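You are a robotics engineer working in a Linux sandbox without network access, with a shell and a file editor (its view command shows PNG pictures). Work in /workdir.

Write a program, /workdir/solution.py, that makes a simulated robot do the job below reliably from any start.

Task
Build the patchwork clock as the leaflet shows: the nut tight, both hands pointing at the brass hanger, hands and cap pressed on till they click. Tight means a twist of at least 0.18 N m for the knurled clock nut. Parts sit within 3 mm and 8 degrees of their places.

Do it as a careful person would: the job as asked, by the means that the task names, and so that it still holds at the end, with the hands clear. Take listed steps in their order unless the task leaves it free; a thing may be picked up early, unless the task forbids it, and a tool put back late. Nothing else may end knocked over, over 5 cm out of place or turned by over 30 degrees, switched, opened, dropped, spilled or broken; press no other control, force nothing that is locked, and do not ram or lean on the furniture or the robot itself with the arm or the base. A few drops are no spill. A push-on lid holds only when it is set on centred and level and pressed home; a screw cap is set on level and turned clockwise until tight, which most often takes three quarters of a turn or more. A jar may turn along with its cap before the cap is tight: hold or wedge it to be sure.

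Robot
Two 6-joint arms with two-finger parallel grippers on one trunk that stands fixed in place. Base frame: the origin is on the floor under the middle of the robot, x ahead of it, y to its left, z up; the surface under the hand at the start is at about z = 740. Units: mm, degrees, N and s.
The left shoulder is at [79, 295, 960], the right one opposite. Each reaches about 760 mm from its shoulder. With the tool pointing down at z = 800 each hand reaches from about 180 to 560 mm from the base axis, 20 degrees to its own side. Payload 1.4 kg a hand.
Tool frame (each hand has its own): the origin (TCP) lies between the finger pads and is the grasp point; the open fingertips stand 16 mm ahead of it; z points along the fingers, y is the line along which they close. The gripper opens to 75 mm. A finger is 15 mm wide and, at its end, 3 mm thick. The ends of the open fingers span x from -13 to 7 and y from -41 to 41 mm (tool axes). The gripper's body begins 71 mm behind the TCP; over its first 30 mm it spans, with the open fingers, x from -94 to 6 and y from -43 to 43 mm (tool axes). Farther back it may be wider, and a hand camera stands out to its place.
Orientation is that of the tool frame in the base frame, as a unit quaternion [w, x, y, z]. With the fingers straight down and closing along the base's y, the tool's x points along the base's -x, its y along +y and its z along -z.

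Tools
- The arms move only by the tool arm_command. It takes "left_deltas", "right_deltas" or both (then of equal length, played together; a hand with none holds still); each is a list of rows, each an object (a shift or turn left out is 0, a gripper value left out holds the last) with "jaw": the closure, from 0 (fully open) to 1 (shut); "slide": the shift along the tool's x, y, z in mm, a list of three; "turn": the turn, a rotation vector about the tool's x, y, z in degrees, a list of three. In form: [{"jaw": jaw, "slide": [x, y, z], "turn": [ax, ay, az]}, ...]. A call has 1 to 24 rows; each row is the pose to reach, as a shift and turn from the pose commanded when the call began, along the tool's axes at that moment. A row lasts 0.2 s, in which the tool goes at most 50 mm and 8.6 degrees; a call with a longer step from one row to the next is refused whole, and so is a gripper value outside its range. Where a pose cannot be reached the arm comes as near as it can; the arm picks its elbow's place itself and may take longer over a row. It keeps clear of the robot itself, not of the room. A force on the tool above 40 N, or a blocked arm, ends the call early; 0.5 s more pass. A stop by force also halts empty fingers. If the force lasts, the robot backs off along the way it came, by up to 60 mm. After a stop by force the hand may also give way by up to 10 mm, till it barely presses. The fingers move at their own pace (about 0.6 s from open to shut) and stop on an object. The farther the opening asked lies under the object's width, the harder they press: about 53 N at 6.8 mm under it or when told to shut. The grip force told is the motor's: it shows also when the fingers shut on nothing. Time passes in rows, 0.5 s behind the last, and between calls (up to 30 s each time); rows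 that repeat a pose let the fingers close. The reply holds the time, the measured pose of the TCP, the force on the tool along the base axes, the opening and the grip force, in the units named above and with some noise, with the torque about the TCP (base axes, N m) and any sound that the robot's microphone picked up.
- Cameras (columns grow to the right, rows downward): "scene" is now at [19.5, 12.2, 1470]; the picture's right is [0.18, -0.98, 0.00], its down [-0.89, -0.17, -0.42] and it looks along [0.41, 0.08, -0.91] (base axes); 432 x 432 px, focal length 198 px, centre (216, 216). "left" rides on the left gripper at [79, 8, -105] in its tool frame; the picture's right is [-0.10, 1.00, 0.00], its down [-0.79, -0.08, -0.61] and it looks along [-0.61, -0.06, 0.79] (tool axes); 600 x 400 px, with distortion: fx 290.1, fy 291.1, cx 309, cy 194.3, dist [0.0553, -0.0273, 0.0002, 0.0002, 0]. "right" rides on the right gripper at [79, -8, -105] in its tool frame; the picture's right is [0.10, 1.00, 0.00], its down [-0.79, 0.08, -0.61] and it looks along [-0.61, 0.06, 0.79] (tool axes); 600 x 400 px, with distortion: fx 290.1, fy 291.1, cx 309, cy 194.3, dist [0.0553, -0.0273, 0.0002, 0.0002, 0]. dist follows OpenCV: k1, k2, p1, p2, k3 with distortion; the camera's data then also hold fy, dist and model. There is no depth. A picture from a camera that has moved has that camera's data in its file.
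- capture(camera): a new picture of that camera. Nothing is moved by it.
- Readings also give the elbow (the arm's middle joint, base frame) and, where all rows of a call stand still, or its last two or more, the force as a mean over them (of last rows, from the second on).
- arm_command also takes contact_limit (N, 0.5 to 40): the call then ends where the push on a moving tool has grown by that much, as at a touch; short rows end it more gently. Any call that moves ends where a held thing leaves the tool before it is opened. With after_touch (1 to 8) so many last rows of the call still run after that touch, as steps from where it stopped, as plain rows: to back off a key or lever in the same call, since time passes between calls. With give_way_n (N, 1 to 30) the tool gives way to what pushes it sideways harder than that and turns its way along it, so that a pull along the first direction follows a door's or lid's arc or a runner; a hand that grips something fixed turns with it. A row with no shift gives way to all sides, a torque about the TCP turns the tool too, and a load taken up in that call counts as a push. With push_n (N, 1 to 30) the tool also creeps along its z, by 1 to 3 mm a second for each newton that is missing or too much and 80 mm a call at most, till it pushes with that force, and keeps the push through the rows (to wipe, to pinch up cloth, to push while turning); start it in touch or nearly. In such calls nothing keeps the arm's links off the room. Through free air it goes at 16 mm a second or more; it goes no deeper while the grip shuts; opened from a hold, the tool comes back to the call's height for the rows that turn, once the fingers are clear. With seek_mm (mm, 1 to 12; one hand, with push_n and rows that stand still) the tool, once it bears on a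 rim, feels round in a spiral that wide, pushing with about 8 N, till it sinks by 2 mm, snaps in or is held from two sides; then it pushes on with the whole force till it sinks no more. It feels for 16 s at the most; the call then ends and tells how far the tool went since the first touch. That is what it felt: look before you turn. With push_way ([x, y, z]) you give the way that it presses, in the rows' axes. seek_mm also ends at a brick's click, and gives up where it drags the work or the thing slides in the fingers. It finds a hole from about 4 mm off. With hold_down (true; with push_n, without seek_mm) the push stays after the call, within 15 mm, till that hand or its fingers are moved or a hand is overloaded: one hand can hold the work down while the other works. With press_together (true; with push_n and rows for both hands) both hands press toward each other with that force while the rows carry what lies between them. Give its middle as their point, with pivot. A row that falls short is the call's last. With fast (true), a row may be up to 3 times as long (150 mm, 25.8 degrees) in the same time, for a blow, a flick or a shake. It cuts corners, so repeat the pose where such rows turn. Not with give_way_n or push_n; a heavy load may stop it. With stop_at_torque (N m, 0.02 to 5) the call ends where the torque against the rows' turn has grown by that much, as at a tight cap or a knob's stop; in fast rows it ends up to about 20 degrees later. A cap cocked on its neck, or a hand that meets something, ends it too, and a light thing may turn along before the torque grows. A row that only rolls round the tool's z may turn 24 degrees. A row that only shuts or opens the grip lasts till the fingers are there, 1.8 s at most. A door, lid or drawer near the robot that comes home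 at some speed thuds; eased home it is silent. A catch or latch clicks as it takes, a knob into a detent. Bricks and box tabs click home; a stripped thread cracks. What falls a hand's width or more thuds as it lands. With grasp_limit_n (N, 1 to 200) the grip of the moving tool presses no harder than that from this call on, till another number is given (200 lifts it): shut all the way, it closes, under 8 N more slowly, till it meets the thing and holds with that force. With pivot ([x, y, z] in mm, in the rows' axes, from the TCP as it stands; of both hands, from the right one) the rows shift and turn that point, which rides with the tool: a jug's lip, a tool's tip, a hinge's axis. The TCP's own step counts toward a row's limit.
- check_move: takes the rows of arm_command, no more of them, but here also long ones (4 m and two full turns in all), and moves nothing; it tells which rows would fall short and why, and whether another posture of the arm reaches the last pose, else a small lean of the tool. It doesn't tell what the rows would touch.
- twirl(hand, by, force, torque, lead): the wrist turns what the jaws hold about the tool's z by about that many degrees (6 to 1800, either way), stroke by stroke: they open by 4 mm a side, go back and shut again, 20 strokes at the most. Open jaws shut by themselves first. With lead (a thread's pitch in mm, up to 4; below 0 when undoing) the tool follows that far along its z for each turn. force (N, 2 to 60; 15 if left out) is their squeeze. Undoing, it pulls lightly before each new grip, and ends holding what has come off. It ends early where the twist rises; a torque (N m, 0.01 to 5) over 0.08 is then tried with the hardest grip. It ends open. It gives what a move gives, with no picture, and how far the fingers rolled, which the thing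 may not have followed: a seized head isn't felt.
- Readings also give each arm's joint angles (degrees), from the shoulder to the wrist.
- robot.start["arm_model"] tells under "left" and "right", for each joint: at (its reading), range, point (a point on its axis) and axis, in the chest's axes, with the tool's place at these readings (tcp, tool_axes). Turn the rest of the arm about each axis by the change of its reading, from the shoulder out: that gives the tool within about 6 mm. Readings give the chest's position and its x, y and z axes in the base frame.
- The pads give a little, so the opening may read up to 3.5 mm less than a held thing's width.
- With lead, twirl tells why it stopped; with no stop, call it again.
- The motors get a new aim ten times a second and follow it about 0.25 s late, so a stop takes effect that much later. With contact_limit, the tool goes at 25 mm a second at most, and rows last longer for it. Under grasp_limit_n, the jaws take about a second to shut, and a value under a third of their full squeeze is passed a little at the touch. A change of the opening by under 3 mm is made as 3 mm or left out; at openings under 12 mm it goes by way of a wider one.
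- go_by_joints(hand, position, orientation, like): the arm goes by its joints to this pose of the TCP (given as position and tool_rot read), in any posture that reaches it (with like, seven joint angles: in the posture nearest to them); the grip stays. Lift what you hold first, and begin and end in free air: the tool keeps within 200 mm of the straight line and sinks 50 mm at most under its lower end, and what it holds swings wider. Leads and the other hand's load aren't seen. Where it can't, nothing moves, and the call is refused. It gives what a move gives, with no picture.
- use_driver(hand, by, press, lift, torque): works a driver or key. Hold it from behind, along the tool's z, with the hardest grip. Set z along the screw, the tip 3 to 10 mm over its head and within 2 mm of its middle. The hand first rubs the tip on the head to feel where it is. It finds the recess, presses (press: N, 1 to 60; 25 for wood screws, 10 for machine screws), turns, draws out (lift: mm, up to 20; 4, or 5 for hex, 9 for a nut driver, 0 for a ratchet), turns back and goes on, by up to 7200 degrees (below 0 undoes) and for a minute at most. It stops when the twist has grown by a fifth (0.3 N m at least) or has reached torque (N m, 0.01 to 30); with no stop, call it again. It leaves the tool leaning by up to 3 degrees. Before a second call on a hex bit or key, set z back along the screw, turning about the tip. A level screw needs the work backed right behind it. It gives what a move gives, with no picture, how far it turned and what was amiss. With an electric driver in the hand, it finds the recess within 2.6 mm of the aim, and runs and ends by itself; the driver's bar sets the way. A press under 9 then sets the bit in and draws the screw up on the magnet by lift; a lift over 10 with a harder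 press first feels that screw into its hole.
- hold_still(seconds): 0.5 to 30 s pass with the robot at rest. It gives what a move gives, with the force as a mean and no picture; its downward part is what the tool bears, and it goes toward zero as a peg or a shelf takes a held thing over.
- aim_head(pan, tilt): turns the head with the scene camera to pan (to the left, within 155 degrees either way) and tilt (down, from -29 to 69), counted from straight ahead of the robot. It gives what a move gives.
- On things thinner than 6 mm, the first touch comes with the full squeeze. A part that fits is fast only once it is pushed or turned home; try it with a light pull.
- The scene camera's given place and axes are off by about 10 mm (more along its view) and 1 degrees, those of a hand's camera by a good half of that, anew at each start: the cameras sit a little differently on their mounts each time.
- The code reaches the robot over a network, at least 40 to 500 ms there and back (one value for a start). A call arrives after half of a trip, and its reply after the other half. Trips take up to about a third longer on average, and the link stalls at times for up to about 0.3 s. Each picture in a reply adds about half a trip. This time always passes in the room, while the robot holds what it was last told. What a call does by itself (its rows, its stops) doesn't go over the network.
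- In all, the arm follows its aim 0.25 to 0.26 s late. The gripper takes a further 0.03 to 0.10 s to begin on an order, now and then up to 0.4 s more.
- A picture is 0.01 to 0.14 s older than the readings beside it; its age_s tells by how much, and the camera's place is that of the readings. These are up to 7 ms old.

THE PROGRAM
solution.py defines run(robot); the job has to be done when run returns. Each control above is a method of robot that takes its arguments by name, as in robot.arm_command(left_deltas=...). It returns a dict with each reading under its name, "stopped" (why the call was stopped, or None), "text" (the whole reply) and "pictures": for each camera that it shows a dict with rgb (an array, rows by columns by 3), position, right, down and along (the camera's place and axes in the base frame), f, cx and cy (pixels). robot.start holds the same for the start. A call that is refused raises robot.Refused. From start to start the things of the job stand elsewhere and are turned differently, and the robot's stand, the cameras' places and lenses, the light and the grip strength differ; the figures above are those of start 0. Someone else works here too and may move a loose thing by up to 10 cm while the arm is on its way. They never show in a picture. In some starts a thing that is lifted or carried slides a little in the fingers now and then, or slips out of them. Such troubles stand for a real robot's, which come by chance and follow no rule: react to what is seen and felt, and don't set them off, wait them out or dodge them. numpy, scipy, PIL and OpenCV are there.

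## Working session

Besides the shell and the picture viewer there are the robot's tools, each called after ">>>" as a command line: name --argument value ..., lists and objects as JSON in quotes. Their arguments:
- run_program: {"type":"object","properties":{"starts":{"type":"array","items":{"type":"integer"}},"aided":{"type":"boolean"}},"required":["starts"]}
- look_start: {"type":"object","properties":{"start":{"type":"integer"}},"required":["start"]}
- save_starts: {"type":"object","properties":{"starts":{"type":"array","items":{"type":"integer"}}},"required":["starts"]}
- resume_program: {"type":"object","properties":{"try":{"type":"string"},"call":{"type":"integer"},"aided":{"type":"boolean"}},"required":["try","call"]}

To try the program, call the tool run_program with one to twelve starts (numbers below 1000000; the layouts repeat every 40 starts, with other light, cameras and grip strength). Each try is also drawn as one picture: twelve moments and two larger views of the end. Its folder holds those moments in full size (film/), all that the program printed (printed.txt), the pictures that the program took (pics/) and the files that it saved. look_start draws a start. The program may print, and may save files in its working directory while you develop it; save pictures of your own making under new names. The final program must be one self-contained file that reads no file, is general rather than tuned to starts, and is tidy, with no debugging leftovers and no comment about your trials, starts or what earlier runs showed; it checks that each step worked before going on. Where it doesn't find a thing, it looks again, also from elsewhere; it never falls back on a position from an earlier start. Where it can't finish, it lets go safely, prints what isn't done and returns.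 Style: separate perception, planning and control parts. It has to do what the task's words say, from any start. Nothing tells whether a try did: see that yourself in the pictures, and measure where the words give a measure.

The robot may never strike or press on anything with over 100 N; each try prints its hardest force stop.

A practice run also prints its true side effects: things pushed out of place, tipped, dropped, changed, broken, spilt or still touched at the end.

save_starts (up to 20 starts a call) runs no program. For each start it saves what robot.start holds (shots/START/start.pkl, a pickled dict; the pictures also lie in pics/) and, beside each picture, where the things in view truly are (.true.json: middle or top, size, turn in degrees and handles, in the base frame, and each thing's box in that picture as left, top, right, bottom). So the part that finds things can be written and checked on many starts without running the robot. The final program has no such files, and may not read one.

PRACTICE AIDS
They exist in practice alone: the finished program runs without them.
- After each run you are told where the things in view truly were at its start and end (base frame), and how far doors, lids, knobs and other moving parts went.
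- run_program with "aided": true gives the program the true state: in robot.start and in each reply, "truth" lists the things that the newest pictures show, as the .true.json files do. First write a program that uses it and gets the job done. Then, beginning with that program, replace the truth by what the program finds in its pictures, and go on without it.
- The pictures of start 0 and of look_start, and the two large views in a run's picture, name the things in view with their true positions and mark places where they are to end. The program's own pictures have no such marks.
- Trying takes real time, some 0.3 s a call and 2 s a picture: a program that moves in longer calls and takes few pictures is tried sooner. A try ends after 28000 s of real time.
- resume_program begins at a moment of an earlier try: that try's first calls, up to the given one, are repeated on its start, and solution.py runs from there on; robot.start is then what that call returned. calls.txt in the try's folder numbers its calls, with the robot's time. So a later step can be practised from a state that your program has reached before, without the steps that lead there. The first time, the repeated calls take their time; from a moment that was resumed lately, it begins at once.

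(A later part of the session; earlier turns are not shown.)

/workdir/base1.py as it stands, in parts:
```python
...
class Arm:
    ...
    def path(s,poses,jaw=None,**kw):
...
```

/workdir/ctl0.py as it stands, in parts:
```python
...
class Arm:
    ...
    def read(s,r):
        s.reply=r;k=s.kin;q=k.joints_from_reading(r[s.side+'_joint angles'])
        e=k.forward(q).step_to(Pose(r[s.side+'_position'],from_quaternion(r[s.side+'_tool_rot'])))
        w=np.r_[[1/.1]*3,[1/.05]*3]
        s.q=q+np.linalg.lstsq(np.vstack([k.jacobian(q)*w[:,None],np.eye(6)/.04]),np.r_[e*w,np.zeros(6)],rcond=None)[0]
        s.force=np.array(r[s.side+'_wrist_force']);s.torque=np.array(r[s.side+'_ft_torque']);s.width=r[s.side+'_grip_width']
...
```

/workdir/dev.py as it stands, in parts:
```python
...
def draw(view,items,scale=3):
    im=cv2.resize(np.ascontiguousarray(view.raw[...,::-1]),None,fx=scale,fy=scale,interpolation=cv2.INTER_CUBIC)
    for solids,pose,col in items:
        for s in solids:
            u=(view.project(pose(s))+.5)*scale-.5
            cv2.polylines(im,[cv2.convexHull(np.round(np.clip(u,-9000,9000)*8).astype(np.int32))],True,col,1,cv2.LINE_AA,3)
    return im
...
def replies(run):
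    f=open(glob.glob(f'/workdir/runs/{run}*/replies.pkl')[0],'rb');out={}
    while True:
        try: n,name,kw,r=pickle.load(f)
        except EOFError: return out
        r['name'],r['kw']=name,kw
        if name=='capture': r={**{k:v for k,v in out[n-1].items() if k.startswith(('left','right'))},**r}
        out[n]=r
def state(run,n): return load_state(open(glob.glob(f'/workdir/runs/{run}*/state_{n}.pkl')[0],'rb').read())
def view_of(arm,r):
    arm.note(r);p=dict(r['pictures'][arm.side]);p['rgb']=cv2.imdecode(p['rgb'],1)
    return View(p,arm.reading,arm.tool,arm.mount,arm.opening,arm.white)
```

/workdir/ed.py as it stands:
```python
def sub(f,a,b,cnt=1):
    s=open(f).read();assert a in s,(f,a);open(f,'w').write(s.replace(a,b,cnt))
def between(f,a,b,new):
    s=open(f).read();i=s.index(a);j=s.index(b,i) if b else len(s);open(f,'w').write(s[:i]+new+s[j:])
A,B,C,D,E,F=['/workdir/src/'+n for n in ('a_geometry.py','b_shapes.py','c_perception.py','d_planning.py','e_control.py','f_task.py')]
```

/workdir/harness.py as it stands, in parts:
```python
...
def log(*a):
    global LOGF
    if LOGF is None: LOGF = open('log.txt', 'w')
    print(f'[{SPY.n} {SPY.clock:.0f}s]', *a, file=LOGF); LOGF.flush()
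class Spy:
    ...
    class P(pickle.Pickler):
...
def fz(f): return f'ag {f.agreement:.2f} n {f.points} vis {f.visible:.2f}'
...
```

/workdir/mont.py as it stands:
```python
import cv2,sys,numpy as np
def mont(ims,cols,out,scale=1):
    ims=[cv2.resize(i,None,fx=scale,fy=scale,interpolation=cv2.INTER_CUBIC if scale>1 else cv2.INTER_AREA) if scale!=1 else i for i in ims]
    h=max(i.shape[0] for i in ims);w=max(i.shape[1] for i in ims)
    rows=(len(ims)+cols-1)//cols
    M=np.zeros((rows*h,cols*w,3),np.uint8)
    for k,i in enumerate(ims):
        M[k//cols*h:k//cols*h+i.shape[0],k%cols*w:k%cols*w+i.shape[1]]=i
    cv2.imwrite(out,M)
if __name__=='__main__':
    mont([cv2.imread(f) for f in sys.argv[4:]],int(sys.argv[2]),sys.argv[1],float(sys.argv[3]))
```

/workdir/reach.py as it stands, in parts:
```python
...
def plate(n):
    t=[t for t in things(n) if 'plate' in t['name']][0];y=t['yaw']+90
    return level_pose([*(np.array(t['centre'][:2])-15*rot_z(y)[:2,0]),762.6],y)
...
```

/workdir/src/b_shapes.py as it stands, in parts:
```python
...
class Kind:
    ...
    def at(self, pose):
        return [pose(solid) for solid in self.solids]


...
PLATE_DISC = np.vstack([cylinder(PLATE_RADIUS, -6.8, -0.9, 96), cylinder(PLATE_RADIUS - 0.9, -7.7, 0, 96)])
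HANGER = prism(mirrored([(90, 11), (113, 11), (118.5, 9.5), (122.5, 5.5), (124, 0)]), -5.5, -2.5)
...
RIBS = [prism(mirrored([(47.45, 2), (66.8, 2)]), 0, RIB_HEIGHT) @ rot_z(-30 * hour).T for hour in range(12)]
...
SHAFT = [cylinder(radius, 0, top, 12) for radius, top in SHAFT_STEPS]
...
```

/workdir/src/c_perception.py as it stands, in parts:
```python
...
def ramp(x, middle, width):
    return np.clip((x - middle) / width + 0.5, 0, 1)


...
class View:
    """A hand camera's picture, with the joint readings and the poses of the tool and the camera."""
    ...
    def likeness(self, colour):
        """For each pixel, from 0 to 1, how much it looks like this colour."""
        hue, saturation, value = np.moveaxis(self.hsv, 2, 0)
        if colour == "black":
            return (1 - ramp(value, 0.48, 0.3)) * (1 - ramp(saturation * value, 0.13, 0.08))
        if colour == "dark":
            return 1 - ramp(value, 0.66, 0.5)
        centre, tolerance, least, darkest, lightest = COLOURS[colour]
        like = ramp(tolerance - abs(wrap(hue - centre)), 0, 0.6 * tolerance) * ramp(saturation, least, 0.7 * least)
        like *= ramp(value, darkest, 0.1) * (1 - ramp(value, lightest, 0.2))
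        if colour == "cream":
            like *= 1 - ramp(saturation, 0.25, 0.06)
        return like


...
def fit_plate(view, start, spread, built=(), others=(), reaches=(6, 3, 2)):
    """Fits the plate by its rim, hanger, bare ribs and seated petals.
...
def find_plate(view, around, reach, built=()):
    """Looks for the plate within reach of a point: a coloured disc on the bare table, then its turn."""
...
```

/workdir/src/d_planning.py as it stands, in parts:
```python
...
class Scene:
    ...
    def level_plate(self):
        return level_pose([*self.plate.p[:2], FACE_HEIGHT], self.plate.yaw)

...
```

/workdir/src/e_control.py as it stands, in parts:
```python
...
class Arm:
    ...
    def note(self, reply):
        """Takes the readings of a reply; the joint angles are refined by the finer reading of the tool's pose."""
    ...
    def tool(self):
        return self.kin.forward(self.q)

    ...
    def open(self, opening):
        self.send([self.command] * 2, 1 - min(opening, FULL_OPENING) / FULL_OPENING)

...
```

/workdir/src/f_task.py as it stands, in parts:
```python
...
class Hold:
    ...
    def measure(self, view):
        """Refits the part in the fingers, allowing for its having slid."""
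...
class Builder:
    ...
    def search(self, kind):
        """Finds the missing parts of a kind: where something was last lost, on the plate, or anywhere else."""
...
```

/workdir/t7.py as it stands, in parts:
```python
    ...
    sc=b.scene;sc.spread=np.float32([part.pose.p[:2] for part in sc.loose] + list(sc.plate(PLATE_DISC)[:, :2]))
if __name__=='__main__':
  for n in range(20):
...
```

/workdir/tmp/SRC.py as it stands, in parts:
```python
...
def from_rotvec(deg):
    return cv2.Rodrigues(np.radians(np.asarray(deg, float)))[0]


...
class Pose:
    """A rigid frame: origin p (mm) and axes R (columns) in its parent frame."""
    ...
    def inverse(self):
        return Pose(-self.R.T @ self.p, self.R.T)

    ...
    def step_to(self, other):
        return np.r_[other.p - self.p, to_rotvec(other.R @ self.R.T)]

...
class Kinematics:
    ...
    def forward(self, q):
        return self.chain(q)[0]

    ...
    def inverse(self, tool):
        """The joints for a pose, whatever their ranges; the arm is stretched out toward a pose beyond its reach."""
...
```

```bash
cd /workdir; ls -la --time-style=full-iso runs/032_start0/state_* runs/032_start1/state_* | awk '{print $7,$9}' | sed -n '1p;$p'; ls -lat --time-style=full-iso runs/032_start0 | sed -n '2,4p;$p' | awk '{print $7,$9}';  ls -lat --time-style=full-iso runs/032_start1 | sed -n '2,4p;$p'| awk '{print $7,$9}'; W=200 ./lg 032_start0 "PLAN|TROUBLE|SEATED|on seat|TWIST|GRIP|TEXT|EXP" | head -120
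```

```text
00:46:50.701743992 runs/032_start0/state_100.pkl
00:46:44.657744264 runs/032_start1/state_98.pkl
00:56:44.001717348 .
00:56:43.933717351 film
00:56:07.244678877 log.txt
00:00:00.000000000 film.png
00:54:18.229573471 .
00:54:18.081723901 film
00:53:52.785725037 log.txt
00:00:00.000000000 film.png
[68 152s] PLAN (red petal, left, lean, 20, exact, True, cramp 0, from, [334.39, 217.2 , 740. ], to, [482.5 , 168.68, 763.5 ], seat, q, [-21., 21., 44., 18., 19., -71.], [-15., 45., -3., 43., -19., 73.
[87 208s] on seat [ 1.69 0.62 26.65] rv[ 0.08 1.4 -0.43] TRUE [ 1.7 1.3 27. ] -0 tilt 1
[90 213s] on seat [1.82 0.42 6.27] rv[ 0.19 0.08 -0.09] TRUE [1.6 0.3 6. ] -0 tilt 1
[92 215s] on seat [-1.04 -0.26 5.52] rv[0.6 0.45 0.25] TRUE [-1.4 -0.5 5. ] -0 tilt 1
[94 217s] on seat [0.45 0.37 3.1 ] rv[ 0.77 -0.24 0.03] TRUE [-0.4 0.4 3. ] -0 tilt 1
[100 226s] SEATED True
[100 226s] PLAN (red petal, right, lean, 20, exact, True, cramp 0, from, [ 469.23, -244.2 , 740. ], to, [430., 20., 740.], RELAY, q, [ 7., 37., 18., 15., 4., -12.], [ 43., 57., -21., 48., -19., 72.] 0
[125 279s] PLAN (red petal, left, lean, 35, exact, True, cramp 0, from, [429.65, 19.83, 740. ], to, [591.81, 171.15, 763.5 ], seat, q, [-38., 38., 22., -5., 5., -7.], [ -7., 74., -58., 68., -35., 80.]
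[142 319s] on seat [-0.32 -0.16 29.8 ] rv[-0.15 -1.04 0.44] TRUE [-0.4 1. 30. ] 2 tilt 2
[145 324s] on seat [ 0.51 -0.09 8.74] rv[-0. 0.1 -0.58] TRUE [0.6 1. 9. ] 1 tilt 2
[147 326s] on seat [-1.72 0.12 6.06] rv[ 0.12 0.65 -0.79] TRUE [-1.4 1.1 6. ] 1 tilt 2
[154 337s] SEATED True
[154 337s] PLAN (medallion, left, lean, 5, exact, True, cramp 0, from, [419.74, 288.95, 740. ], to, [538.18, 172.08, 775.5 ], seat, q, [-2., 40., 15., 31., 0., -2.], [-18., 64., -41., 64., -4., 56.] 0
[168 364s] on seat [18.95 -4.44 76.56] rv[ 1.97 0.24 -77.59] TRUE [18.5 -5.4 76. ] 171 tilt 2
[171 372s] on seat [-1.49 -2.28 48.51] rv[ -0.6 0.92 -75.32] TRUE [-1.4 -3.3 48. ] 173 tilt 0
[174 378s] on seat [ 0. -2.04 37.34] rv[ -0.4 0.19 -75.47] TRUE [-0.4 -3.4 37. ] 173 tilt 0
[178 386s] on seat [-0.19 2.64 29.37] rv[ -0.11 1.66 -74.25] TRUE [ 0.1 1.6 29. ] 174 tilt 1
[180 387s] on seat [-0.12 2.63 29.35] rv[ -0.05 1.56 -74.29] TRUE [ 1.1 1.5 29. ] 174 tilt 1
[182 389s] on seat [ 0.35 0.07 28.51] rv[ 0.28 1.23 -74.64] TRUE [ 0.9 -0.5 28. ] 173 tilt 1
[184 391s] on seat [-0. -0.02 28.38] rv[ 0.36 1.47 -74.71] TRUE [ 0.9 -0.5 28. ] 173 tilt 1
[190 404s] PLAN (nut, left, lean, 5, exact, True, cramp 0, from, [450.7 , 371.56, 740. ], to, [522.74, 173.34, 783.5 ], seat, q, [11., 46., 2., 37., 0., -4.], [-15., 61., -38., 61., 0., -4.] 0.2s
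[209 440s] on seat [-4.38 -1.52 60.06] rv[ -0.32 2.19 -15.48] TRUE [-3.3 -2.1 60. ] -23 tilt 2
[211 444s] on seat [-1.04 -0.16 50.49] rv[ 0.16 0.26 -15.21] TRUE [-0.1 -0.4 51. ] -22 tilt 4
[214 450s] on seat [-0.21 -0.08 24.31] rv[ -0.55 2.63 -15.62] TRUE [-0. 0.8 25. ] -23 tilt 0
[215 453s] TWIST -40 8 J6 defl 1.14 T [-0.04 0.16 0.08] F [ 9.2 -1.88 6.14] w 22.6 at [-0.45 -1.15 23.57]
[232 488s] GRIP [-1.48 -0.04 21.35] yaw 5.0 [([524.0, 188.0, 777.0], -83.0, 0, ([509.0, 186.0, 793.0], -146.0, 0]
[233 489s] TEXT arm_command stopped in row 6 (left hand: the torque grew by the amount asked; the commanded pose is now the measured one stopped in row 6 (left hand: the torque grew by the amount aske
[233 489s] TROUBLE in twist the left arm stopped: stopped in row 6 (left hand: the torque grew by the amount asked; the commanded pose is now the measured one
[235 490s] EXP start [([523.0, 188.0, 777.0], -83.0, 0, ([509.0, 186.0, 793.0], -159.0, 0]
[236 492s] TWIST -5 8 J6 defl 0.71 T [-0.01 -0.31 0.12] F [-8.44 1.94 9.02] w 24.2 at [-1.43 -0.1 20.18]
[237 492s] EXP 8 [([524.0, 188.0, 777.0], -84.0, 0, ([509.0, 187.0, 793.0], -163.0, 0]
[238 494s] TWIST -5 8 J6 defl 0.29 T [-0.19 -0.4 0.08] F [-10.38 1.95 9.89] w 24.2 at [-1.2 0.36 20. ]
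[239 494s] EXP 8 [([524.0, 188.0, 777.0], -84.0, 0, ([509.0, 187.0, 793.0], -168.0, 0]
[240 496s] TWIST -5 16 J6 defl 0.79 T [-0.37 -0.25 0.14] F [-5.37 1.23 17.22] w 24.2 at [-1.9 0.66 19.53]
[241 496s] EXP 16 [([524.0, 188.0, 777.0], -84.0, 0, ([509.0, 187.0, 793.0], -173.0, 0]
[242 498s] TWIST -5 16 J6 defl 0.79 T [-0.51 -0.33 0.16] F [-0.22 -0.55 19.4 ] w 24.2 at [-1.73 2.71 19.08]
[243 498s] EXP 16 [([524.0, 188.0, 777.0], -84.0, 0, ([509.0, 187.0, 793.0], -178.0, 0]
[244 499s] TEXT arm_command stopped in row 4 (left hand: the arm was blocked (hand on something outside; the commanded pose is now the measured one stops so far: 1 | stopped in row 4 (left hand: the a
[244 499s] TROUBLE in twist the left arm stopped: stopped in row 4 (left hand: the arm was blocked (hand on something outside; the commanded pose is now the measured one
[245 500s] TEXT go_by_joints None stops so far: 1
[246 502s] TEXT arm_command None stops so far: 1
[247 503s] TEXT arm_command None stops so far: 1
[248 506s] TEXT arm_command None stops so far: 1
[249 510s] TEXT arm_command None stops so far: 1
[251 515s] TEXT arm_command None stops so far: 1
[253 518s] TEXT arm_command None stops so far: 1
[254 518s] SEATED False
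[254 518s] SEATED False
[254 518s] SEATED True
[254 518s] SEATED True
[255 525s] TEXT arm_command None stops so far: 1
[256 527s] TEXT arm_command None stops so far: 1
[258 531s] TEXT arm_command None stops so far: 1
[260 533s] TEXT arm_command None stops so far: 1
[261 535s] TEXT arm_command None stops so far: 1
[262 537s] TEXT arm_command None stops so far: 1
[263 539s] TEXT arm_command None stops so far: 1
[263 539s] GRIP [-0.57 -0.54 23.06] yaw 4.4 [([523.0, 189.0, 777.0], -84.0, 0, ([508.0, 187.0, 793.0], 179.0, 0]
[264 542s] TEXT arm_command stopped in row 9 (left hand: the torque grew by the amount asked; the commanded pose is now the measured one stops so far: 1 | stopped in row 9 (left hand: the torque grew 
[264 542s] TROUBLE in twist the left arm stopped: stopped in row 9 (left hand: the torque grew by the amount asked; the commanded pose is now the measured one
[265 543s] TEXT go_by_joints None stops so far: 1
[266 543s] EXP start [([523.0, 189.0, 777.0], -84.0, 0, ([508.0, 187.0, 793.0], 145.0, 0]
[267 544s] TEXT arm_command None stops so far: 1
[267 544s] TWIST -5 8 J6 defl 0.73 T [ 0.1 -0.26 0.1 ] F [-9.77 1.43 8.62] w 22.6 at [-0.67 0.62 21.82]
[268 544s] EXP 8 [([523.0, 189.0, 777.0], -84.0, 0, ([508.0, 187.0, 792.0], 141.0, 0]
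[269 546s] TEXT arm_command None stops so far: 1
[269 546s] TWIST -5 8 J6 defl 0.89 T [0.02 0.06 0.07] F [ 0.28 -0.41 11.68] w 22.6 at [-1.16 0.79 21.58]
[270 546s] EXP 8 [([523.0, 189.0, 777.0], -84.0, 0, ([508.0, 187.0, 792.0], 136.0, 0]
[271 548s] TEXT arm_command None stops so far: 1
[271 548s] TWIST -5 16 J6 defl 0.87 T [-0.24 -0.14 0.12] F [-2.84 0.87 18.62] w 22.6 at [-1.64 1.15 20.94]
[272 548s] EXP 16 [([523.0, 189.0, 777.0], -84.0, 0, ([508.0, 187.0, 792.0], 132.0, 0]
[273 550s] TEXT arm_command None stops so far: 1
[273 550s] TWIST -5 16 J6 defl 0.96 T [-0.4 -0.19 0.13] F [-0.93 -0.29 19.77] w 22.6 at [-1.48 2.24 20.58]
[274 550s] EXP 16 [([523.0, 189.0, 777.0], -84.0, 0, ([508.0, 187.0, 792.0], 127.0, 0]
[275 552s] TEXT arm_command stopped in row 4 (left hand: the arm was blocked; the commanded pose is now the measured one stops so far: 2 | stopped in row 4 (left hand: the arm was blocked; the command
[275 552s] TROUBLE in twist the left arm stopped: stopped in row 4 (left hand: the arm was blocked; the commanded pose is now the measured one
[276 553s] TEXT go_by_joints None stops so far: 2
[277 554s] TEXT arm_command None stops so far: 2
[278 555s] TEXT arm_command None stops so far: 2
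[279 558s] TEXT arm_command None stops so far: 2
[280 562s] TEXT arm_command None stops so far: 2
[282 567s] TEXT arm_command None stops so far: 2
[284 571s] TEXT arm_command None stops so far: 2
[285 571s] SEATED False
[285 571s] SEATED False
[285 571s] SEATED True
[285 571s] SEATED True
[286 578s] TEXT arm_command None stops so far: 2
[287 580s] TEXT arm_command None stops so far: 2
[289 584s] TEXT arm_command None stops so far: 2
[291 586s] TEXT arm_command None stops so far: 2
[292 588s] TEXT arm_command None stops so far: 2
[293 590s] TEXT arm_command None stops so far: 2
[294 592s] TEXT arm_command None stops so far: 2
[295 594s] TEXT arm_command None stops so far: 2
[296 596s] TEXT arm_command None stops so far: 2
[297 598s] TEXT arm_command None stops so far: 2
[298 599s] TEXT arm_command None stops so far: 2
[298 599s] GRIP [-0.29 -1.22 21.66] yaw 4.4 [([523.0, 189.0, 777.0], -84.0, 0, ([508.0, 188.0, 792.0], 123.0, 0]
[299 601s] TEXT arm_command stopped in row 6 (left hand: the torque grew by the amount asked; the commanded pose is now the measured one stops so far: 2 | stopped in row 6 (left hand: the torque grew 
[299 601s] TROUBLE in twist the left arm stopped: stopped in row 6 (left hand: the torque grew by the amount asked; the commanded pose is now the measured one
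[300 602s] TEXT go_by_joints None stops so far: 2
[301 602s] EXP start [([523.0, 189.0, 777.0], -84.0, 0, ([508.0, 188.0, 792.0], 102.0, 0]
[302 604s] TEXT arm_command None stops so far: 2
[302 604s] TWIST -5 8 J6 defl 0.55 T [-0.02 -0.23 0.11] F [-8.66 1.41 8. ] w 24.2 at [-1.02 -1.01 20.69]
[303 604s] EXP 8 [([523.0, 189.0, 777.0], -84.0, 0, ([508.0, 188.0, 792.0], 97.0, 0]
[304 606s] TEXT arm_command None stops so far: 2
[304 606s] TWIST -5 8 J6 defl 0.41 T [-0.11 -0.19 0.1 ] F [-8.8 1.31 8.83] w 24.2 at [-0.52 -0.49 20.67]
[305 606s] EXP 8 [([523.0, 189.0, 777.0], -84.0, 0, ([508.0, 188.0, 792.0], 92.0, 0]
[306 608s] TEXT arm_command None stops so far: 2
[306 608s] TWIST -5 16 J6 defl 0.62 T [-0.37 -0.28 0.15] F [-7.26 0.96 17.02] w 24.2 at [-1.37 0.22 19.95]
[307 608s] EXP 16 [([523.0, 189.0, 777.0], -84.0, 0, ([508.0, 188.0, 792.0], 87.0, 0]
[308 610s] TEXT arm_command None stops so far: 2
[308 610s] TWIST -5 16 J6 defl 0.46 T [-0.22 -0.35 0.13] F [-7.52 2.13 17.09] w 24.2 at [-1.54 -0.58 19.82]
[309 610s] EXP 16 [([523.0, 189.0, 777.0], -84.0, 0, ([508.0, 188.0, 792.0], 82.0, 0]
[310 611s] TEXT arm_command stopped in row 5 (left hand: the arm was blocked; the commanded pose is now the measured one stops so far: 3 | stopped in row 5 (left hand: the arm was blocked; the command
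[310 611s] TROUBLE in twist the left arm stopped: stopped in row 5 (left hand: the arm was blocked; the commanded pose is now the measured one
[311 612s] TEXT go_by_joints None stops so far: 3
[312 613s] TEXT arm_command None stops so far: 3
[313 614s] TEXT arm_command None stops so far: 3
```

```bash
cd /workdir; cat > tmp/t.py <<'EOF'
import sys; sys.path.insert(0,'/workdir')
from dev import *
R=replies('032_start0'); b=state('032_start0',234); a=b.arms[0]
cmd=a.kin.forward(a.command)
for n in range(235,245):
    r=R[n]
    if r['name']!='arm_command': continue
    rows=r['kw']['left_deltas']; P=[cmd@Pose(x['slide'],from_rotvec(x['turn'])) for x in rows]
    a.note(r); m=a.kin.forward(a.reading)
    print(n,len(rows),r['stopped'] and r['stopped'][:20],'t',r['clock'],'F',a.force)
    for p in P: print('    ',m.step_to(p),a.kin.inverse(p)-a.reading)
    cmd=P[-1]
print(R[244]['text'])
EOF
python tmp/t.py; W=200 ./lg 032_start0 "TEXT.*blocked|TWIST -5 (16|24)" 312 | cut -c1-130; W=200 ./lg 032_start0 "." 154 190 | grep -v "fit " | cut -c1-140
```

```text
236 4 None t 491.8 F [-8.44  1.94  9.02]
     [-17.62   9.84 -20.36   2.25   3.77  -0.54] [ 0.22  1.28  2.81 -0.01  1.65  0.59]
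     [-11.93   4.69 -30.73   2.16   3.53  -1.04] [-0.29  3.88  0.11 -0.16  1.59  0.59]
     [-11.93   4.69 -30.73   2.16   3.53  -1.04] [-0.29  3.88  0.11 -0.16  1.59  0.59]
     [-11.93   4.69 -30.73   2.16   3.53  -1.04] [-0.29  3.88  0.11 -0.16  1.59  0.59]
238 4 None t 493.6 F [-10.38   1.95   9.89]
     [-31.96  14.35 -53.54   4.56   7.31  -0.76] [-0.14  5.11  4.   -1.12  3.28  0.17]
     [-11.13   8.59 -32.37   3.71   2.78  -0.85] [-0.37  3.31  1.34 -1.26  3.2   0.17]
     [-11.13   8.59 -32.37   3.71   2.78  -0.85] [-0.37  3.31  1.34 -1.26  3.2   0.17]
     [-11.13   8.59 -32.37   3.71   2.78  -0.85] [-0.37  3.31  1.34 -1.26  3.2   0.17]
240 5 None t 495.5 F [-5.37  1.23 17.22]
     [-27.71  17.3  -55.26   5.89   6.25   1.15] [-0.04  4.99  4.34 -2.01  4.47 -1.81]
     [-46.09  26.69 -76.66   7.87  10.13  -1.73] [-0.04  7.6   5.62 -1.9   6.13  0.67]
     [-18.8   19.77 -57.65   6.8    4.82  -1.61] [-0.22  6.37  1.71 -2.16  5.94  0.67]
     [-18.8   19.77 -57.65   6.8    4.82  -1.61] [-0.22  6.37  1.71 -2.16  5.94  0.67]
     [-18.8   19.77 -57.65   6.8    4.82  -1.61] [-0.22  6.37  1.71 -2.16  5.94  0.67]
242 6 None t 497.6 F [-0.22 -0.55 19.4 ]
     [-38.02  26.95 -78.85   7.79   8.47   0.91] [ 0.36  7.67  5.55 -3.29  5.92 -1.53]
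     [-58.12  36.32 -98.35   9.69  12.66  -1.77] [ 0.36 10.28  6.82 -2.91  7.44  0.67]
     [-36.81  30.73 -78.99   8.86   8.36  -1.65] [ 0.18  8.1   4.74 -3.03  7.34  0.67]
     [-16.65  25.22 -57.89   8.01   4.07  -1.55] [-0.    5.92  2.66 -3.15  7.24  0.67]
     [-16.65  25.22 -57.89   8.01   4.07  -1.55] [-0.    5.92  2.66 -3.15  7.24  0.67]
     [-16.65  25.22 -57.89   8.01   4.07  -1.55] [-0.    5.92  2.66 -3.15  7.24  0.67]
244 6 stopped in row 4 (le t 499.2 F [ 9.  -1.5  4.6]
     [-44.78  28.04 -90.92   8.46  10.    -0.51] [ 0.06  9.42  5.45 -3.4   6.41 -0.5 ]
     [ -74.4    30.33 -120.12    7.64   16.06   -2.57] [ 0.06 13.33  7.33 -3.58  4.92  1.61]
     [ -51.36   23.22 -102.09    6.75   11.61   -2.66] [-0.24 11.26  5.   -3.7   4.75  1.61]
     [-29.43  16.07 -82.12   5.82   7.17  -2.76] [-0.55  9.2   2.66 -3.82  4.58  1.61]
     [-29.43  16.07 -82.12   5.82   7.17  -2.76] [-0.55  9.2   2.66 -3.82  4.58  1.61]
     [-29.43  16.07 -82.12   5.82   7.17  -2.76] [-0.55  9.2   2.66 -3.82  4.58  1.61]
clock: 499.2
left_position: [506.7, 187.8, 798.9]
left_tool_rot: [-0.019, -0.314, 0.949, 0.034]
left_wrist_force: [9.0, -1.5, 4.6]
left_ft_torque: [-0.13, -0.3, -0.09]
left_grip_width: 24.2
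left_gripper_force: 52.8
left_joint angles: [10.9, 63.6, 0.0, 49.1, 71.1, 92.4, 47.6]
left_elbow: [312.0, 251.1, 1076.9]
right_position: [253.3, -376.2, 933.6]
right_tool_rot: [0.004, -0.022, 1.0, -0.013]
right_wrist_force: [0.1, 0.6, 0.6]
right_ft_torque: [-0.05, 0.04, 0.01]
right_grip_width: 75.0
right_gripper_force: 0.1
right_joint angles: [-16.5, -4.9, 0.0, 119.8, 64.2, 91.3, -19.1]
right_elbow: [58.2, -299.0, 1223.1]
left joints allow a turn about the tool's z of: [170.0, -70.0]
chest position: [-0.2, 0.0, 960.0]
chest axes: [[1.0, 0.0, 0.0001], [0.0, 1.0, 0.0], [-0.0001, 0.0, 1.0]]
head pan, tilt: [10.6, 65.3]
stops so far: 1
stopped in row 4 (left hand): the arm was blocked (hand on something outside); the commanded pose is now the measured one
[340 665s] TWIST -5 16 J6 defl 0.88 T [-0.24 -0.19 0.11] F [-4.06 0.56 17.74] w 24.2 at [-1.57 0.64 20.38]
[342 667s] TWIST -5 16 J6 defl 0.86 T [-0.5 -0.39 0.15] F [-6.91 0.22 17.72] w 24.2 at [-0.27 3.18 20.4 ]
[344 668s] TEXT arm_command stopped in row 4 (left hand: the arm was blocked; the commanded pose is now the measured one stops so 
[374 722s] TWIST -5 16 J6 defl 0.62 T [-0.22 -0.3 0.15] F [-7.28 1. 17.04] w 22.7 at [ 0.44 -2.11 20.5 ]
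[376 724s] TWIST -5 16 J6 defl 1.06 T [-0.44 -0.27 0.13] F [-3.33 0.53 18.16] w 22.6 at [ 0.5 -2.16 20.3 ]
[378 726s] TEXT arm_command stopped in row 4 (left hand: the arm was blocked; the commanded pose is now the measured one stops so 
[406 778s] TWIST -5 16 J6 defl 0.94 T [-0.25 -0.1 0.14] F [-4.92 0.74 17.48] w 24.0 at [-0.83 0.21 19.62]
[408 780s] TWIST -5 16 J6 defl 0.71 T [-0.46 -0.43 0.13] F [-7.87 -0.37 16.58] w 24.0 at [ 0.34 3.12 19.59]
[410 782s] TEXT arm_command stopped in row 5 (left hand: the arm was blocked (hand on something outside; the commanded pose is now
[154 337s] plate [-5.47 2.52 -3.43 0.35 0.67 0.21]
[154 337s] SEATED True
[154 337s] CHECKPOINT 154 plan medallion
[154 337s] PLAN (medallion, left, lean, 5, exact, True, cramp 0, from, [419.74, 288.95, 740. ], to, [538.18, 172.08, 775.5 ], seat, q, [-2.,
[154 337s] PICK
[155 343s] travel miss left [-1.51 -0.01 -6.64 0.04 0.54 -0.13]
[156 343s] sight [ 6.76 2.5 -0.03 0. 0. 0. ]
[157 345s] line miss [ 0.83 1.24 -1.3 0.15 0.21 0.07] F [-6.42 -0.53 1.69]
[159 348s] line miss [-0.08 -0.71 -0.91 0.01 0.15 -0.08] F [0.1 0.39 2.47]
[160 350s] step J1+ want 0.11 got 0.12 (bias -0.08 lag 0.35 J4- want -0.68 got -0.62 (bias -0.07 lag 0.65 others 0.07
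[160 350s] poised in 1 [0.15 0.13] gap 4.8
[161 351s] sink left 3.96 None
[163 354s] squeeze 54.7
[164 354s] hold [-0.43 -0.06 -0.1 ] rv[ 0.23 1.49 -0.13] ag 0.62 w 54.7
[166 358s] FIT_ON_SHAFT
[166 358s] CHECKPOINT 166 fit_on_shaft
[167 364s] travel miss left [ 5.16 -2.34 14.87 -1. -2.24 0.05]
[168 364s] hold [ 0.01 -0.13 -0.13] rv[ 0.43 -1.04 -0.13] ag 0.61 w 54.7
[168 364s] plate [-13.06 0.47 3.1 -0.23 -0.49 2.68]
[168 364s] on seat [18.95 -4.44 76.56] rv[ 1.97 0.24 -77.59] TRUE [18.5 -5.4 76. ] 171 tilt 2
[170 372s] line miss [-1.17 0.14 -5.32 0.27 0.62 0.06] F [ 8.6 -2.59 -0.65]
[171 372s] hold [ 0.03 -0.02 -0.15] rv[ 0.84 -0.9 -0.12] ag 0.67 w 54.7
[171 372s] plate [-0.07 2.6 -0.35 0.01 -0.05 0.38]
[171 372s] on seat [-1.49 -2.28 48.51] rv[ -0.6 0.92 -75.32] TRUE [-1.4 -3.3 48. ] 173 tilt 0
[172 377s] line miss [ 0.17 -2. 8.36 -0.19 -0.2 -0.24] F [-3.25 0.02 5.2 ]
[172 377s] ENTER
[173 378s] sink left 4.65 [-0.28 -2.2 36.65] rv[ -0.67 0.66 -75.58]
[174 378s] hold [ 0.15 -0.08 -0.17] rv[ 0.52 -0.78 -0.13] ag 0.72 w 54.7
[174 378s] plate [-0.36 -0.03 -0.67 0.02 0.16 -0.1 ]
[174 378s] on seat [ 0. -2.04 37.34] rv[ -0.4 0.19 -75.47] TRUE [-0.4 -3.4 37. ] 173 tilt 0
[174 378s] STROKE from [ 0. -2.04 1.34] to [0.56 1.71] handy [0.34 0.94]
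[175 381s] drag pull 1.2 moved [ 0.78 0.74 -0. 0.24 0.11 -0.03]
[175 381s] ENTERED [ 0. 0. 36.]
[176 384s] line miss [-0.82 2.07 1.74 0.54 0.24 0.02] F [-9.94 3.53 0.24]
[176 384s] ENTER
[177 386s] sink left 6.82 [-0.55 3.32 29.3 ] rv[ -0.33 1.82 -74.55]
[178 386s] hold [ 0.05 -0.02 -0.17] rv[ 0.32 -0.92 -0.13] ag 0.64 w 54.7
[178 386s] plate [-0.5 0.59 -0.07 0.1 0.09 -0.31]
[178 386s] on seat [-0.19 2.64 29.37] rv[ -0.11 1.66 -74.25] TRUE [ 0.1 1.6 29. ] 174 tilt 1
[178 386s] STROKE from [-0.19 2.64 2.87] to [ 0.06 -1.8 ] handy [0.33 0.94]
[179 387s] drag pull 1.2 moved [-0.21 -0.11 0.19 -0.2 -0.09 0.05]
[180 387s] hold [ 0.12 -0.07 -0.16] rv[ 0.29 -0.81 -0.13] ag 0.59 w 54.7
[180 387s] plate [-0.32 -2.08 0.04 -0.21 -0.05 -0.22]
[180 387s] on seat [-0.12 2.63 29.35] rv[ -0.05 1.56 -74.29] TRUE [ 1.1 1.5 29. ] 174 tilt 1
[180 387s] STROKE from [-0.12 2.63 2.85] to [ 0.06 -1.8 ] handy [0.33 0.94]
[181 389s] drag pull 1.2 moved [-0.36 0.22 -0.21 -0.23 0.17 -0.05]
[182 389s] hold [ 0.16 -0.04 -0.15] rv[ 0.2 -0.69 -0.13] ag 0.61 w 54.7
[182 389s] plate [ 0.04 -0.34 -0.1 -0.07 0.05 0.04]
[182 389s] on seat [ 0.35 0.07 28.51] rv[ 0.28 1.23 -74.64] TRUE [ 0.9 -0.5 28. ] 173 tilt 1
[182 389s] STROKE from [0.35 0.07 2.01] to [-1.11 -1.42] handy [0.33 0.94]
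[183 391s] drag pull 1.2 moved [-0.11 -0.11 0.23 0.12 0.13 0.01]
[184 391s] hold [ 0.15 -0.06 -0.13] rv[ 0.29 -0.76 -0.13] ag 0.59 w 54.7
[184 391s] plate [-1.18 0.06 0.13 0.05 0.15 -0.05]
[184 391s] on seat [-0. -0.02 28.38] rv[ 0.36 1.47 -74.71] TRUE [ 0.9 -0.5 28. ] 173 tilt 1
[184 391s] STROKE from [-0. -0.02 1.88] to [0.56 1.71] handy [0.33 0.94]
[185 394s] drag pull 1.2 moved [ 0.44 0.78 -0.22 0.08 0.39 0.02]
[185 394s] ENTERED [ 0. 0. 26.5]
[186 398s] line miss [-0.5 1.86 3.43 0.28 0.02 -0.04] F [ 3.18 -0.03 4.46]
[186 398s] RELEASE
[190 404s] CHECKPOINT 190 plan nut
[190 404s] PLAN (nut, left, lean, 5, exact, True, cramp 0, from, [450.7 , 371.56, 740. ], to, [522.74, 173.34, 783.5 ], seat, q, [11., 46., 
[190 404s] PICK
 File "solution.py", line 2238, in run
 main(B
 ~~~~^^^
 File "solution.py", line 2280, in main
 b.build(
 ~~~~~~~^^
 File "solution.py", line 2094, in build
 self.tighten(
 ~~~~~~~~~~~~^^
 File "solution.py", line 2171, in w
 try: r = f(*a, **k
 ~^^^^^^^^^
 File "solution.py", line 1985, in tighten
 self.experiment(arm, middle
 ~~~~~~~~~~~~~~~^^^^^^^^^^^^^
 File "solution.py", line 2250, in experiment
 arm.twist(middle, -5, push; arm.look(; log(EXP, push, tr(plate, d clock nut
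 ~~~~~~~~~^^^^^^^^^^^^^^^^^^
 File "solution.py", line 2171, in w
 try: r = f(*a, **k
 ~^^^^^^^^^
 File "solution.py", line 1550, in twist
 self.send(commands + commands[-1:] * 2, **options
 ~~~~~~~~~^^^^^^^^^^^^^^^^^^^^^^^^^^^^^^^^^^^^^^^^^
 File "solution.py", line 1401, in send
 raise Trouble(f"the {self.side} arm stopped: {reply[stopped]}"
<run_path>.Trouble: the left arm stopped: stopped in row 5 (left hand: the arm was blocked (hand on something outside; the commanded pose is
```

```bash
cd /workdir; W=200 ./lg 032_start1 "PLAN|TROUBLE|SEATED|on seat|fit plate|travel miss" 60 150 | cut -c1-220; cat show.py
```

```text
[61 142s] travel miss left [-1.15 -0.41 3.58 -0.32 0.06 0.06]
[64 150s] travel miss left [ 0.14 -0.18 1.47 -0.55 -0.8 0.12]
[67 157s] travel miss left [-0.23 -2.13 -2.37 0.55 0.42 -0.23]
[70 166s] travel miss left [-0.11 0.01 -0.22 0.25 -0.06 -0.01]
[71 166s] PLAN (red petal, left, lean, 20, exact, True, cramp 0, from, [365.89, 265.23, 740. ], to, [436.93, -11.92, 763.5 ], seat, q, [-6., 21., 47., 3., -5., 13.], [-38., 51., -15., 41., -15., 49.] 
[72 183s] travel miss left [ 0.57 -0.07 -0.14 0.28 -0.03 0.1 ]
[86 211s] travel miss left [ 1.06 -1.98 4.59 -0.63 -0.66 -0.21]
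[87 211s] fit plate ag 0.85 n 377 vis 0.61
[87 211s] on seat [ 2.52 -0.13 26.98] rv[ 0.23 -0.78 -0.4 ] TRUE [ 2.5 0.6 26. ] 1 tilt 1
[90 216s] fit plate ag 0.90 n 441 vis 0.63
[90 216s] on seat [-0.98 -0.85 5.34] rv[-0.15 0.32 -0.49] TRUE [-0.5 -0.3 5. ] 1 tilt 1
[92 218s] fit plate ag 0.90 n 454 vis 0.64
[92 218s] on seat [ 0.41 -0.13 3.97] rv[-0.33 0.27 -0.49] TRUE [-0.4 0. 4. ] 0 tilt 1
[98 228s] fit plate ag 0.90 n 464 vis 0.68
[98 228s] SEATED True
[98 228s] PLAN (red petal, right, lean, 20, exact, True, cramp 0, from, [ 416.03, -393.59, 740. ], to, [330.45, -16.23, 763.5 ], seat, q, [-13., 31., 29., 13., -11., 31.], [ 44., 32., 19., 25., 15., -
[100 236s] travel miss left [ 0.14 0.6 1.11 0.2 -0.08 0.19]
[101 241s] travel miss right [-1.65 -0.9 -1.26 0.05 0.17 0.1 ]
[120 279s] travel miss right [-0.55 1.58 1.38 0.32 -0.08 0.28]
[121 279s] fit plate ag 0.40 n 174 vis 0.52
[121 279s] TROUBLE in sight_plate the plate is not where it was
[125 291s] travel miss right [ 0.36 -1.46 0.98 -0.16 0.01 0.03]
[134 313s] travel miss right [ 1.3 -1.04 2.63 -0.34 -0.22 -1.03]
[136 318s] travel miss right [-0.84 0.26 1.35 0.01 -0.2 0.18]
[138 323s] travel miss right [-0.57 0.88 -3.61 -0.27 0.33 -0.04]
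[139 323s] fit plate ag 0.98 n 222 vis 0.86
[139 323s] fit plate ag 0.95 n 367 vis 0.82
[139 323s] fit plate ag 0.87 n 339 vis 0.82
[139 323s] fit plate ag 0.97 n 221 vis 0.86
[139 323s] SEATED True
[141 333s] travel miss right [ 0.25 0.08 0.78 0.36 -0.18 -0.21]
[143 338s] travel miss right [ 0.52 0.33 -0.75 0.11 -0.1 0.29]
[145 343s] travel miss right [ 0.63 0.62 2.56 1.11 -0.67 -0.17]
[146 343s] PLAN (red petal, right, lean, 20, exact, True, cramp 0, from, [ 411.14, -391.54, 740. ], to, [328.45, -15.07, 763.5 ], seat, q, [-13., 30., 31., 12., -11., 31.], [ 44., 32., 19., 25., 15., 
[147 350s] travel miss right [-0.87 -0.01 -0.98 0.1 0.02 -0.05]
"""show.py run call[,call..] : pictures side by side"""
from dev import *
R=replies(sys.argv[1]);ns=[int(n) for n in sys.argv[2].split(',')]
mont([cv2.imdecode(list(R[n]['pictures'].values())[0]['rgb'],1)[...,::-1].copy() for n in ns],min(len(ns),int(sys.argv[4]) if len(sys.argv)>4 else 2),'tmp/a.png',float(sys.argv[3]) if len(sys.argv)>3 else 1)
```

```bash
cd /workdir; cat > tmp/t.py <<'EOF'
import sys; sys.path.insert(0,'/workdir')
from dev import *
import os
print(sorted(f for f in os.listdir('runs/032_start1') if f.startswith('state')))
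R=replies('032_start1'); b=state('032_start1',119); a=b.arms[1]; s=b.scene
v=view_of(a,R[121]); b.hold.measure(v)
others=b.hold.kind.at(v.tool@b.hold.pose)
f=fit_plate(v,s.level_plate,[5,5,4,.5,.5,1.5],s.built,others,(12,6,3,2)); print(fz(f), s.level_plate.step_to(f.pose))
g=find_plate(v,s.plate.p,60,s.built); print(g and (fz(g), s.level_plate.step_to(g.pose)))
sol=[PLATE_DISC,HANGER,*RIBS,*SHAFT]
im=draw(v,[(sol,s.level_plate,(0,0,255)),(sol,f.pose,(0,255,0))],2)
cv2.imwrite('tmp/a.png',im)
print([x.kin.offsets for x in b.arms])
EOF
python tmp/t.py
```

```text
['state_118.pkl', 'state_146.pkl', 'state_157.pkl', 'state_186.pkl', 'state_197.pkl', 'state_226.pkl', 'state_237.pkl', 'state_266.pkl', 'state_278.pkl', 'state_307.pkl', 'state_319.pkl', 'state_322.pkl', 'state_71.pkl', 'state_84.pkl', 'state_98.pkl']Traceback (most recent call last):
  File "/workdir/tmp/t.py", line 5, in <module>
    R=replies('032_start1'); b=state('032_start1',119); a=b.arms[1]; s=b.scene
                               ~~~~~^^^^^^^^^^^^^^^^^^
  File "/workdir/dev.py", line 26, in state
    def state(run,n): return load_state(open(glob.glob(f'/workdir/runs/{run}*/state_{n}.pkl')[0],'rb').read())
                                             ~~~~~~~~~~~~~~~~~~~~~~~~~~~~~~~~~~~~~~~~~~~~~~~~^^^
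IndexError: list index out of range
```

View /workdir/tmp/a.png

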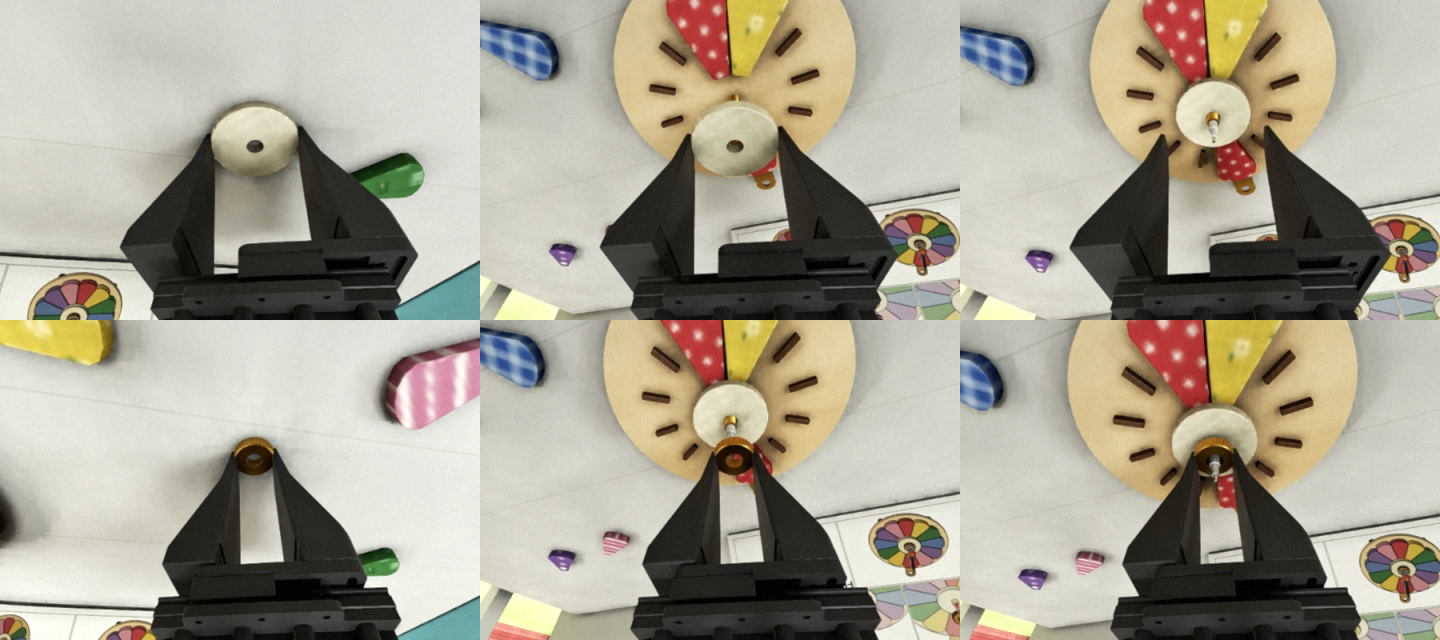

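```bash
cd /workdir; sed -i "s/,119)/,118)/" tmp/t.py; python tmp/t.py | tail -3
```

```text
ag 0.40 n 174 vis 0.52 [-1.63  4.61  0.71  0.38  0.33  0.21]
None
[array([-0.39,  0.18, -0.36, -0.87,  0.18,  1.93]), array([-0.44,  0.33, -0.34,  0.45, -1.4 ,  2.32])]
```

View /workdir/tmp/a.png

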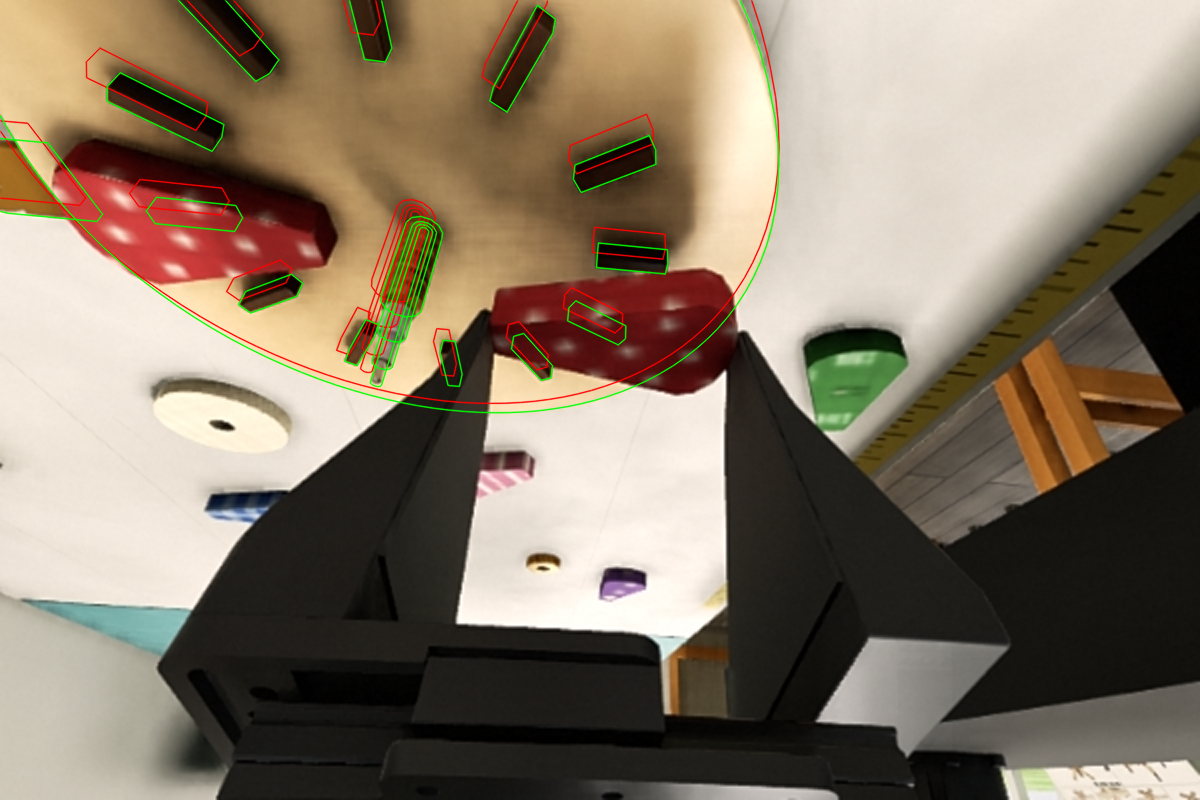

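```bash
cd /workdir; cat > tplate.py <<'EOF'
from dev import *
import os,re
def cases(run):
    R=replies(run); d=glob.glob(f'runs/{run}*')[0]
    cps=sorted(int(re.search(r'\d+',f)[0]) for f in os.listdir(d) if f.startswith('state'))
    L=open(d+'/log.txt').read()
    for n in sorted({int(m) for m in re.findall(r'^\[(\d+) \d+s\]\s+fit plate',L,re.M)}):
        c=[k for k in cps if k<=n]
        if not c or R[n]['name']!='capture': continue
        try: b=state(run,c[-1])
        except Exception: continue
        a=[x for x in b.arms if x.side in R[n]['pictures']][0]; v=view_of(a,R[n])
        yield n,b,a,v
if __name__=='__main__':
    old=View.likeness
    def olddark(s,c): return 1-ramp(s.hsv[...,2],0.66,0.5) if c=='dark' else old(s,c)
    for run in sys.argv[1:]:
        out=[]
        for n,b,a,v in cases(run):
            s=b.scene; others=b.hold.kind.at(v.tool@b.hold.pose) if b.hold and a.opening<62 else []
            r=[]
            for lk in (olddark,old):
                View.likeness=lk
                r.append(fit_plate(v,s.level_plate,[5,5,4,.5,.5,1.5],s.built,others,(12,6,3,2)))
            out.append(f'{n}:{r[0].agreement*100:.0f}>{r[1].agreement*100:.0f}({np.linalg.norm(r[0].pose.p-r[1].pose.p):.1f})')
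        print(run,' '.join(out))
EOF
python - <<'EOF'
import sys; sys.path.insert(0,'/workdir')
from ed import *
sub(C,'''            return 1 - ramp(value, 0.66, 0.5)
''','''            around = cv2.blur(cv2.morphologyEx(value, cv2.MORPH_CLOSE, np.ones((35, 35))), (15, 15))
            return 1 - ramp(value / (around + 0.01), 0.62, 0.6)
''')
EOF
python tplate.py 032_start1 032_start0 028
```

```text
032_start1 87:85>87(0.0) 90:90>91(0.0) 92:90>92(0.0) 98:90>90(0.0) 121:40>73(0.1) 139:87>87(0.0) 160:39>74(0.1) 178:99>99(0.0) 200:39>73(0.2) 218:83>83(0.0) 240:30>68(0.1) 258:94>94(0.0) 281:37>72(0.1) 299:99>99(0.0) 322:38>72(0.2)
032_start0 87:78>92(0.0) 90:85>97(0.0) 92:83>97(0.0) 94:84>98(0.0) 100:83>93(0.0) 142:82>83(0.0) 145:76>80(0.0) 147:77>80(0.0) 154:88>88(0.0) 168:87>89(0.0) 171:79>48(2.4) 174:28>18(0.7) 178:7>8(0.4) 180:55>56(0.5) 182:53>63(1.0) 184:58>65(0.7) 209:87>92(0.0) 211:85>92(0.0) 214:86>92(0.0) 221:78>87(0.0) 223:73>85(0.0) 254:94>95(0.0) 257:80>87(0.0) 259:73>84(0.0) 285:94>95(0.0) 288:80>89(0.0) 290:72>85(0.0) 320:94>94(0.0) 323:80>88(0.0) 325:75>86(0.0) 354:88>88(0.0) 357:73>81(0.0) 359:67>78(0.0) 388:85>87(0.0) 391:80>88(0.0) 393:75>85(0.0)
028 326:89>89(0.0) 378:85>85(0.0) 438:78>78(0.0) 448:96>96(0.0) 455:93>93(0.0)
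```

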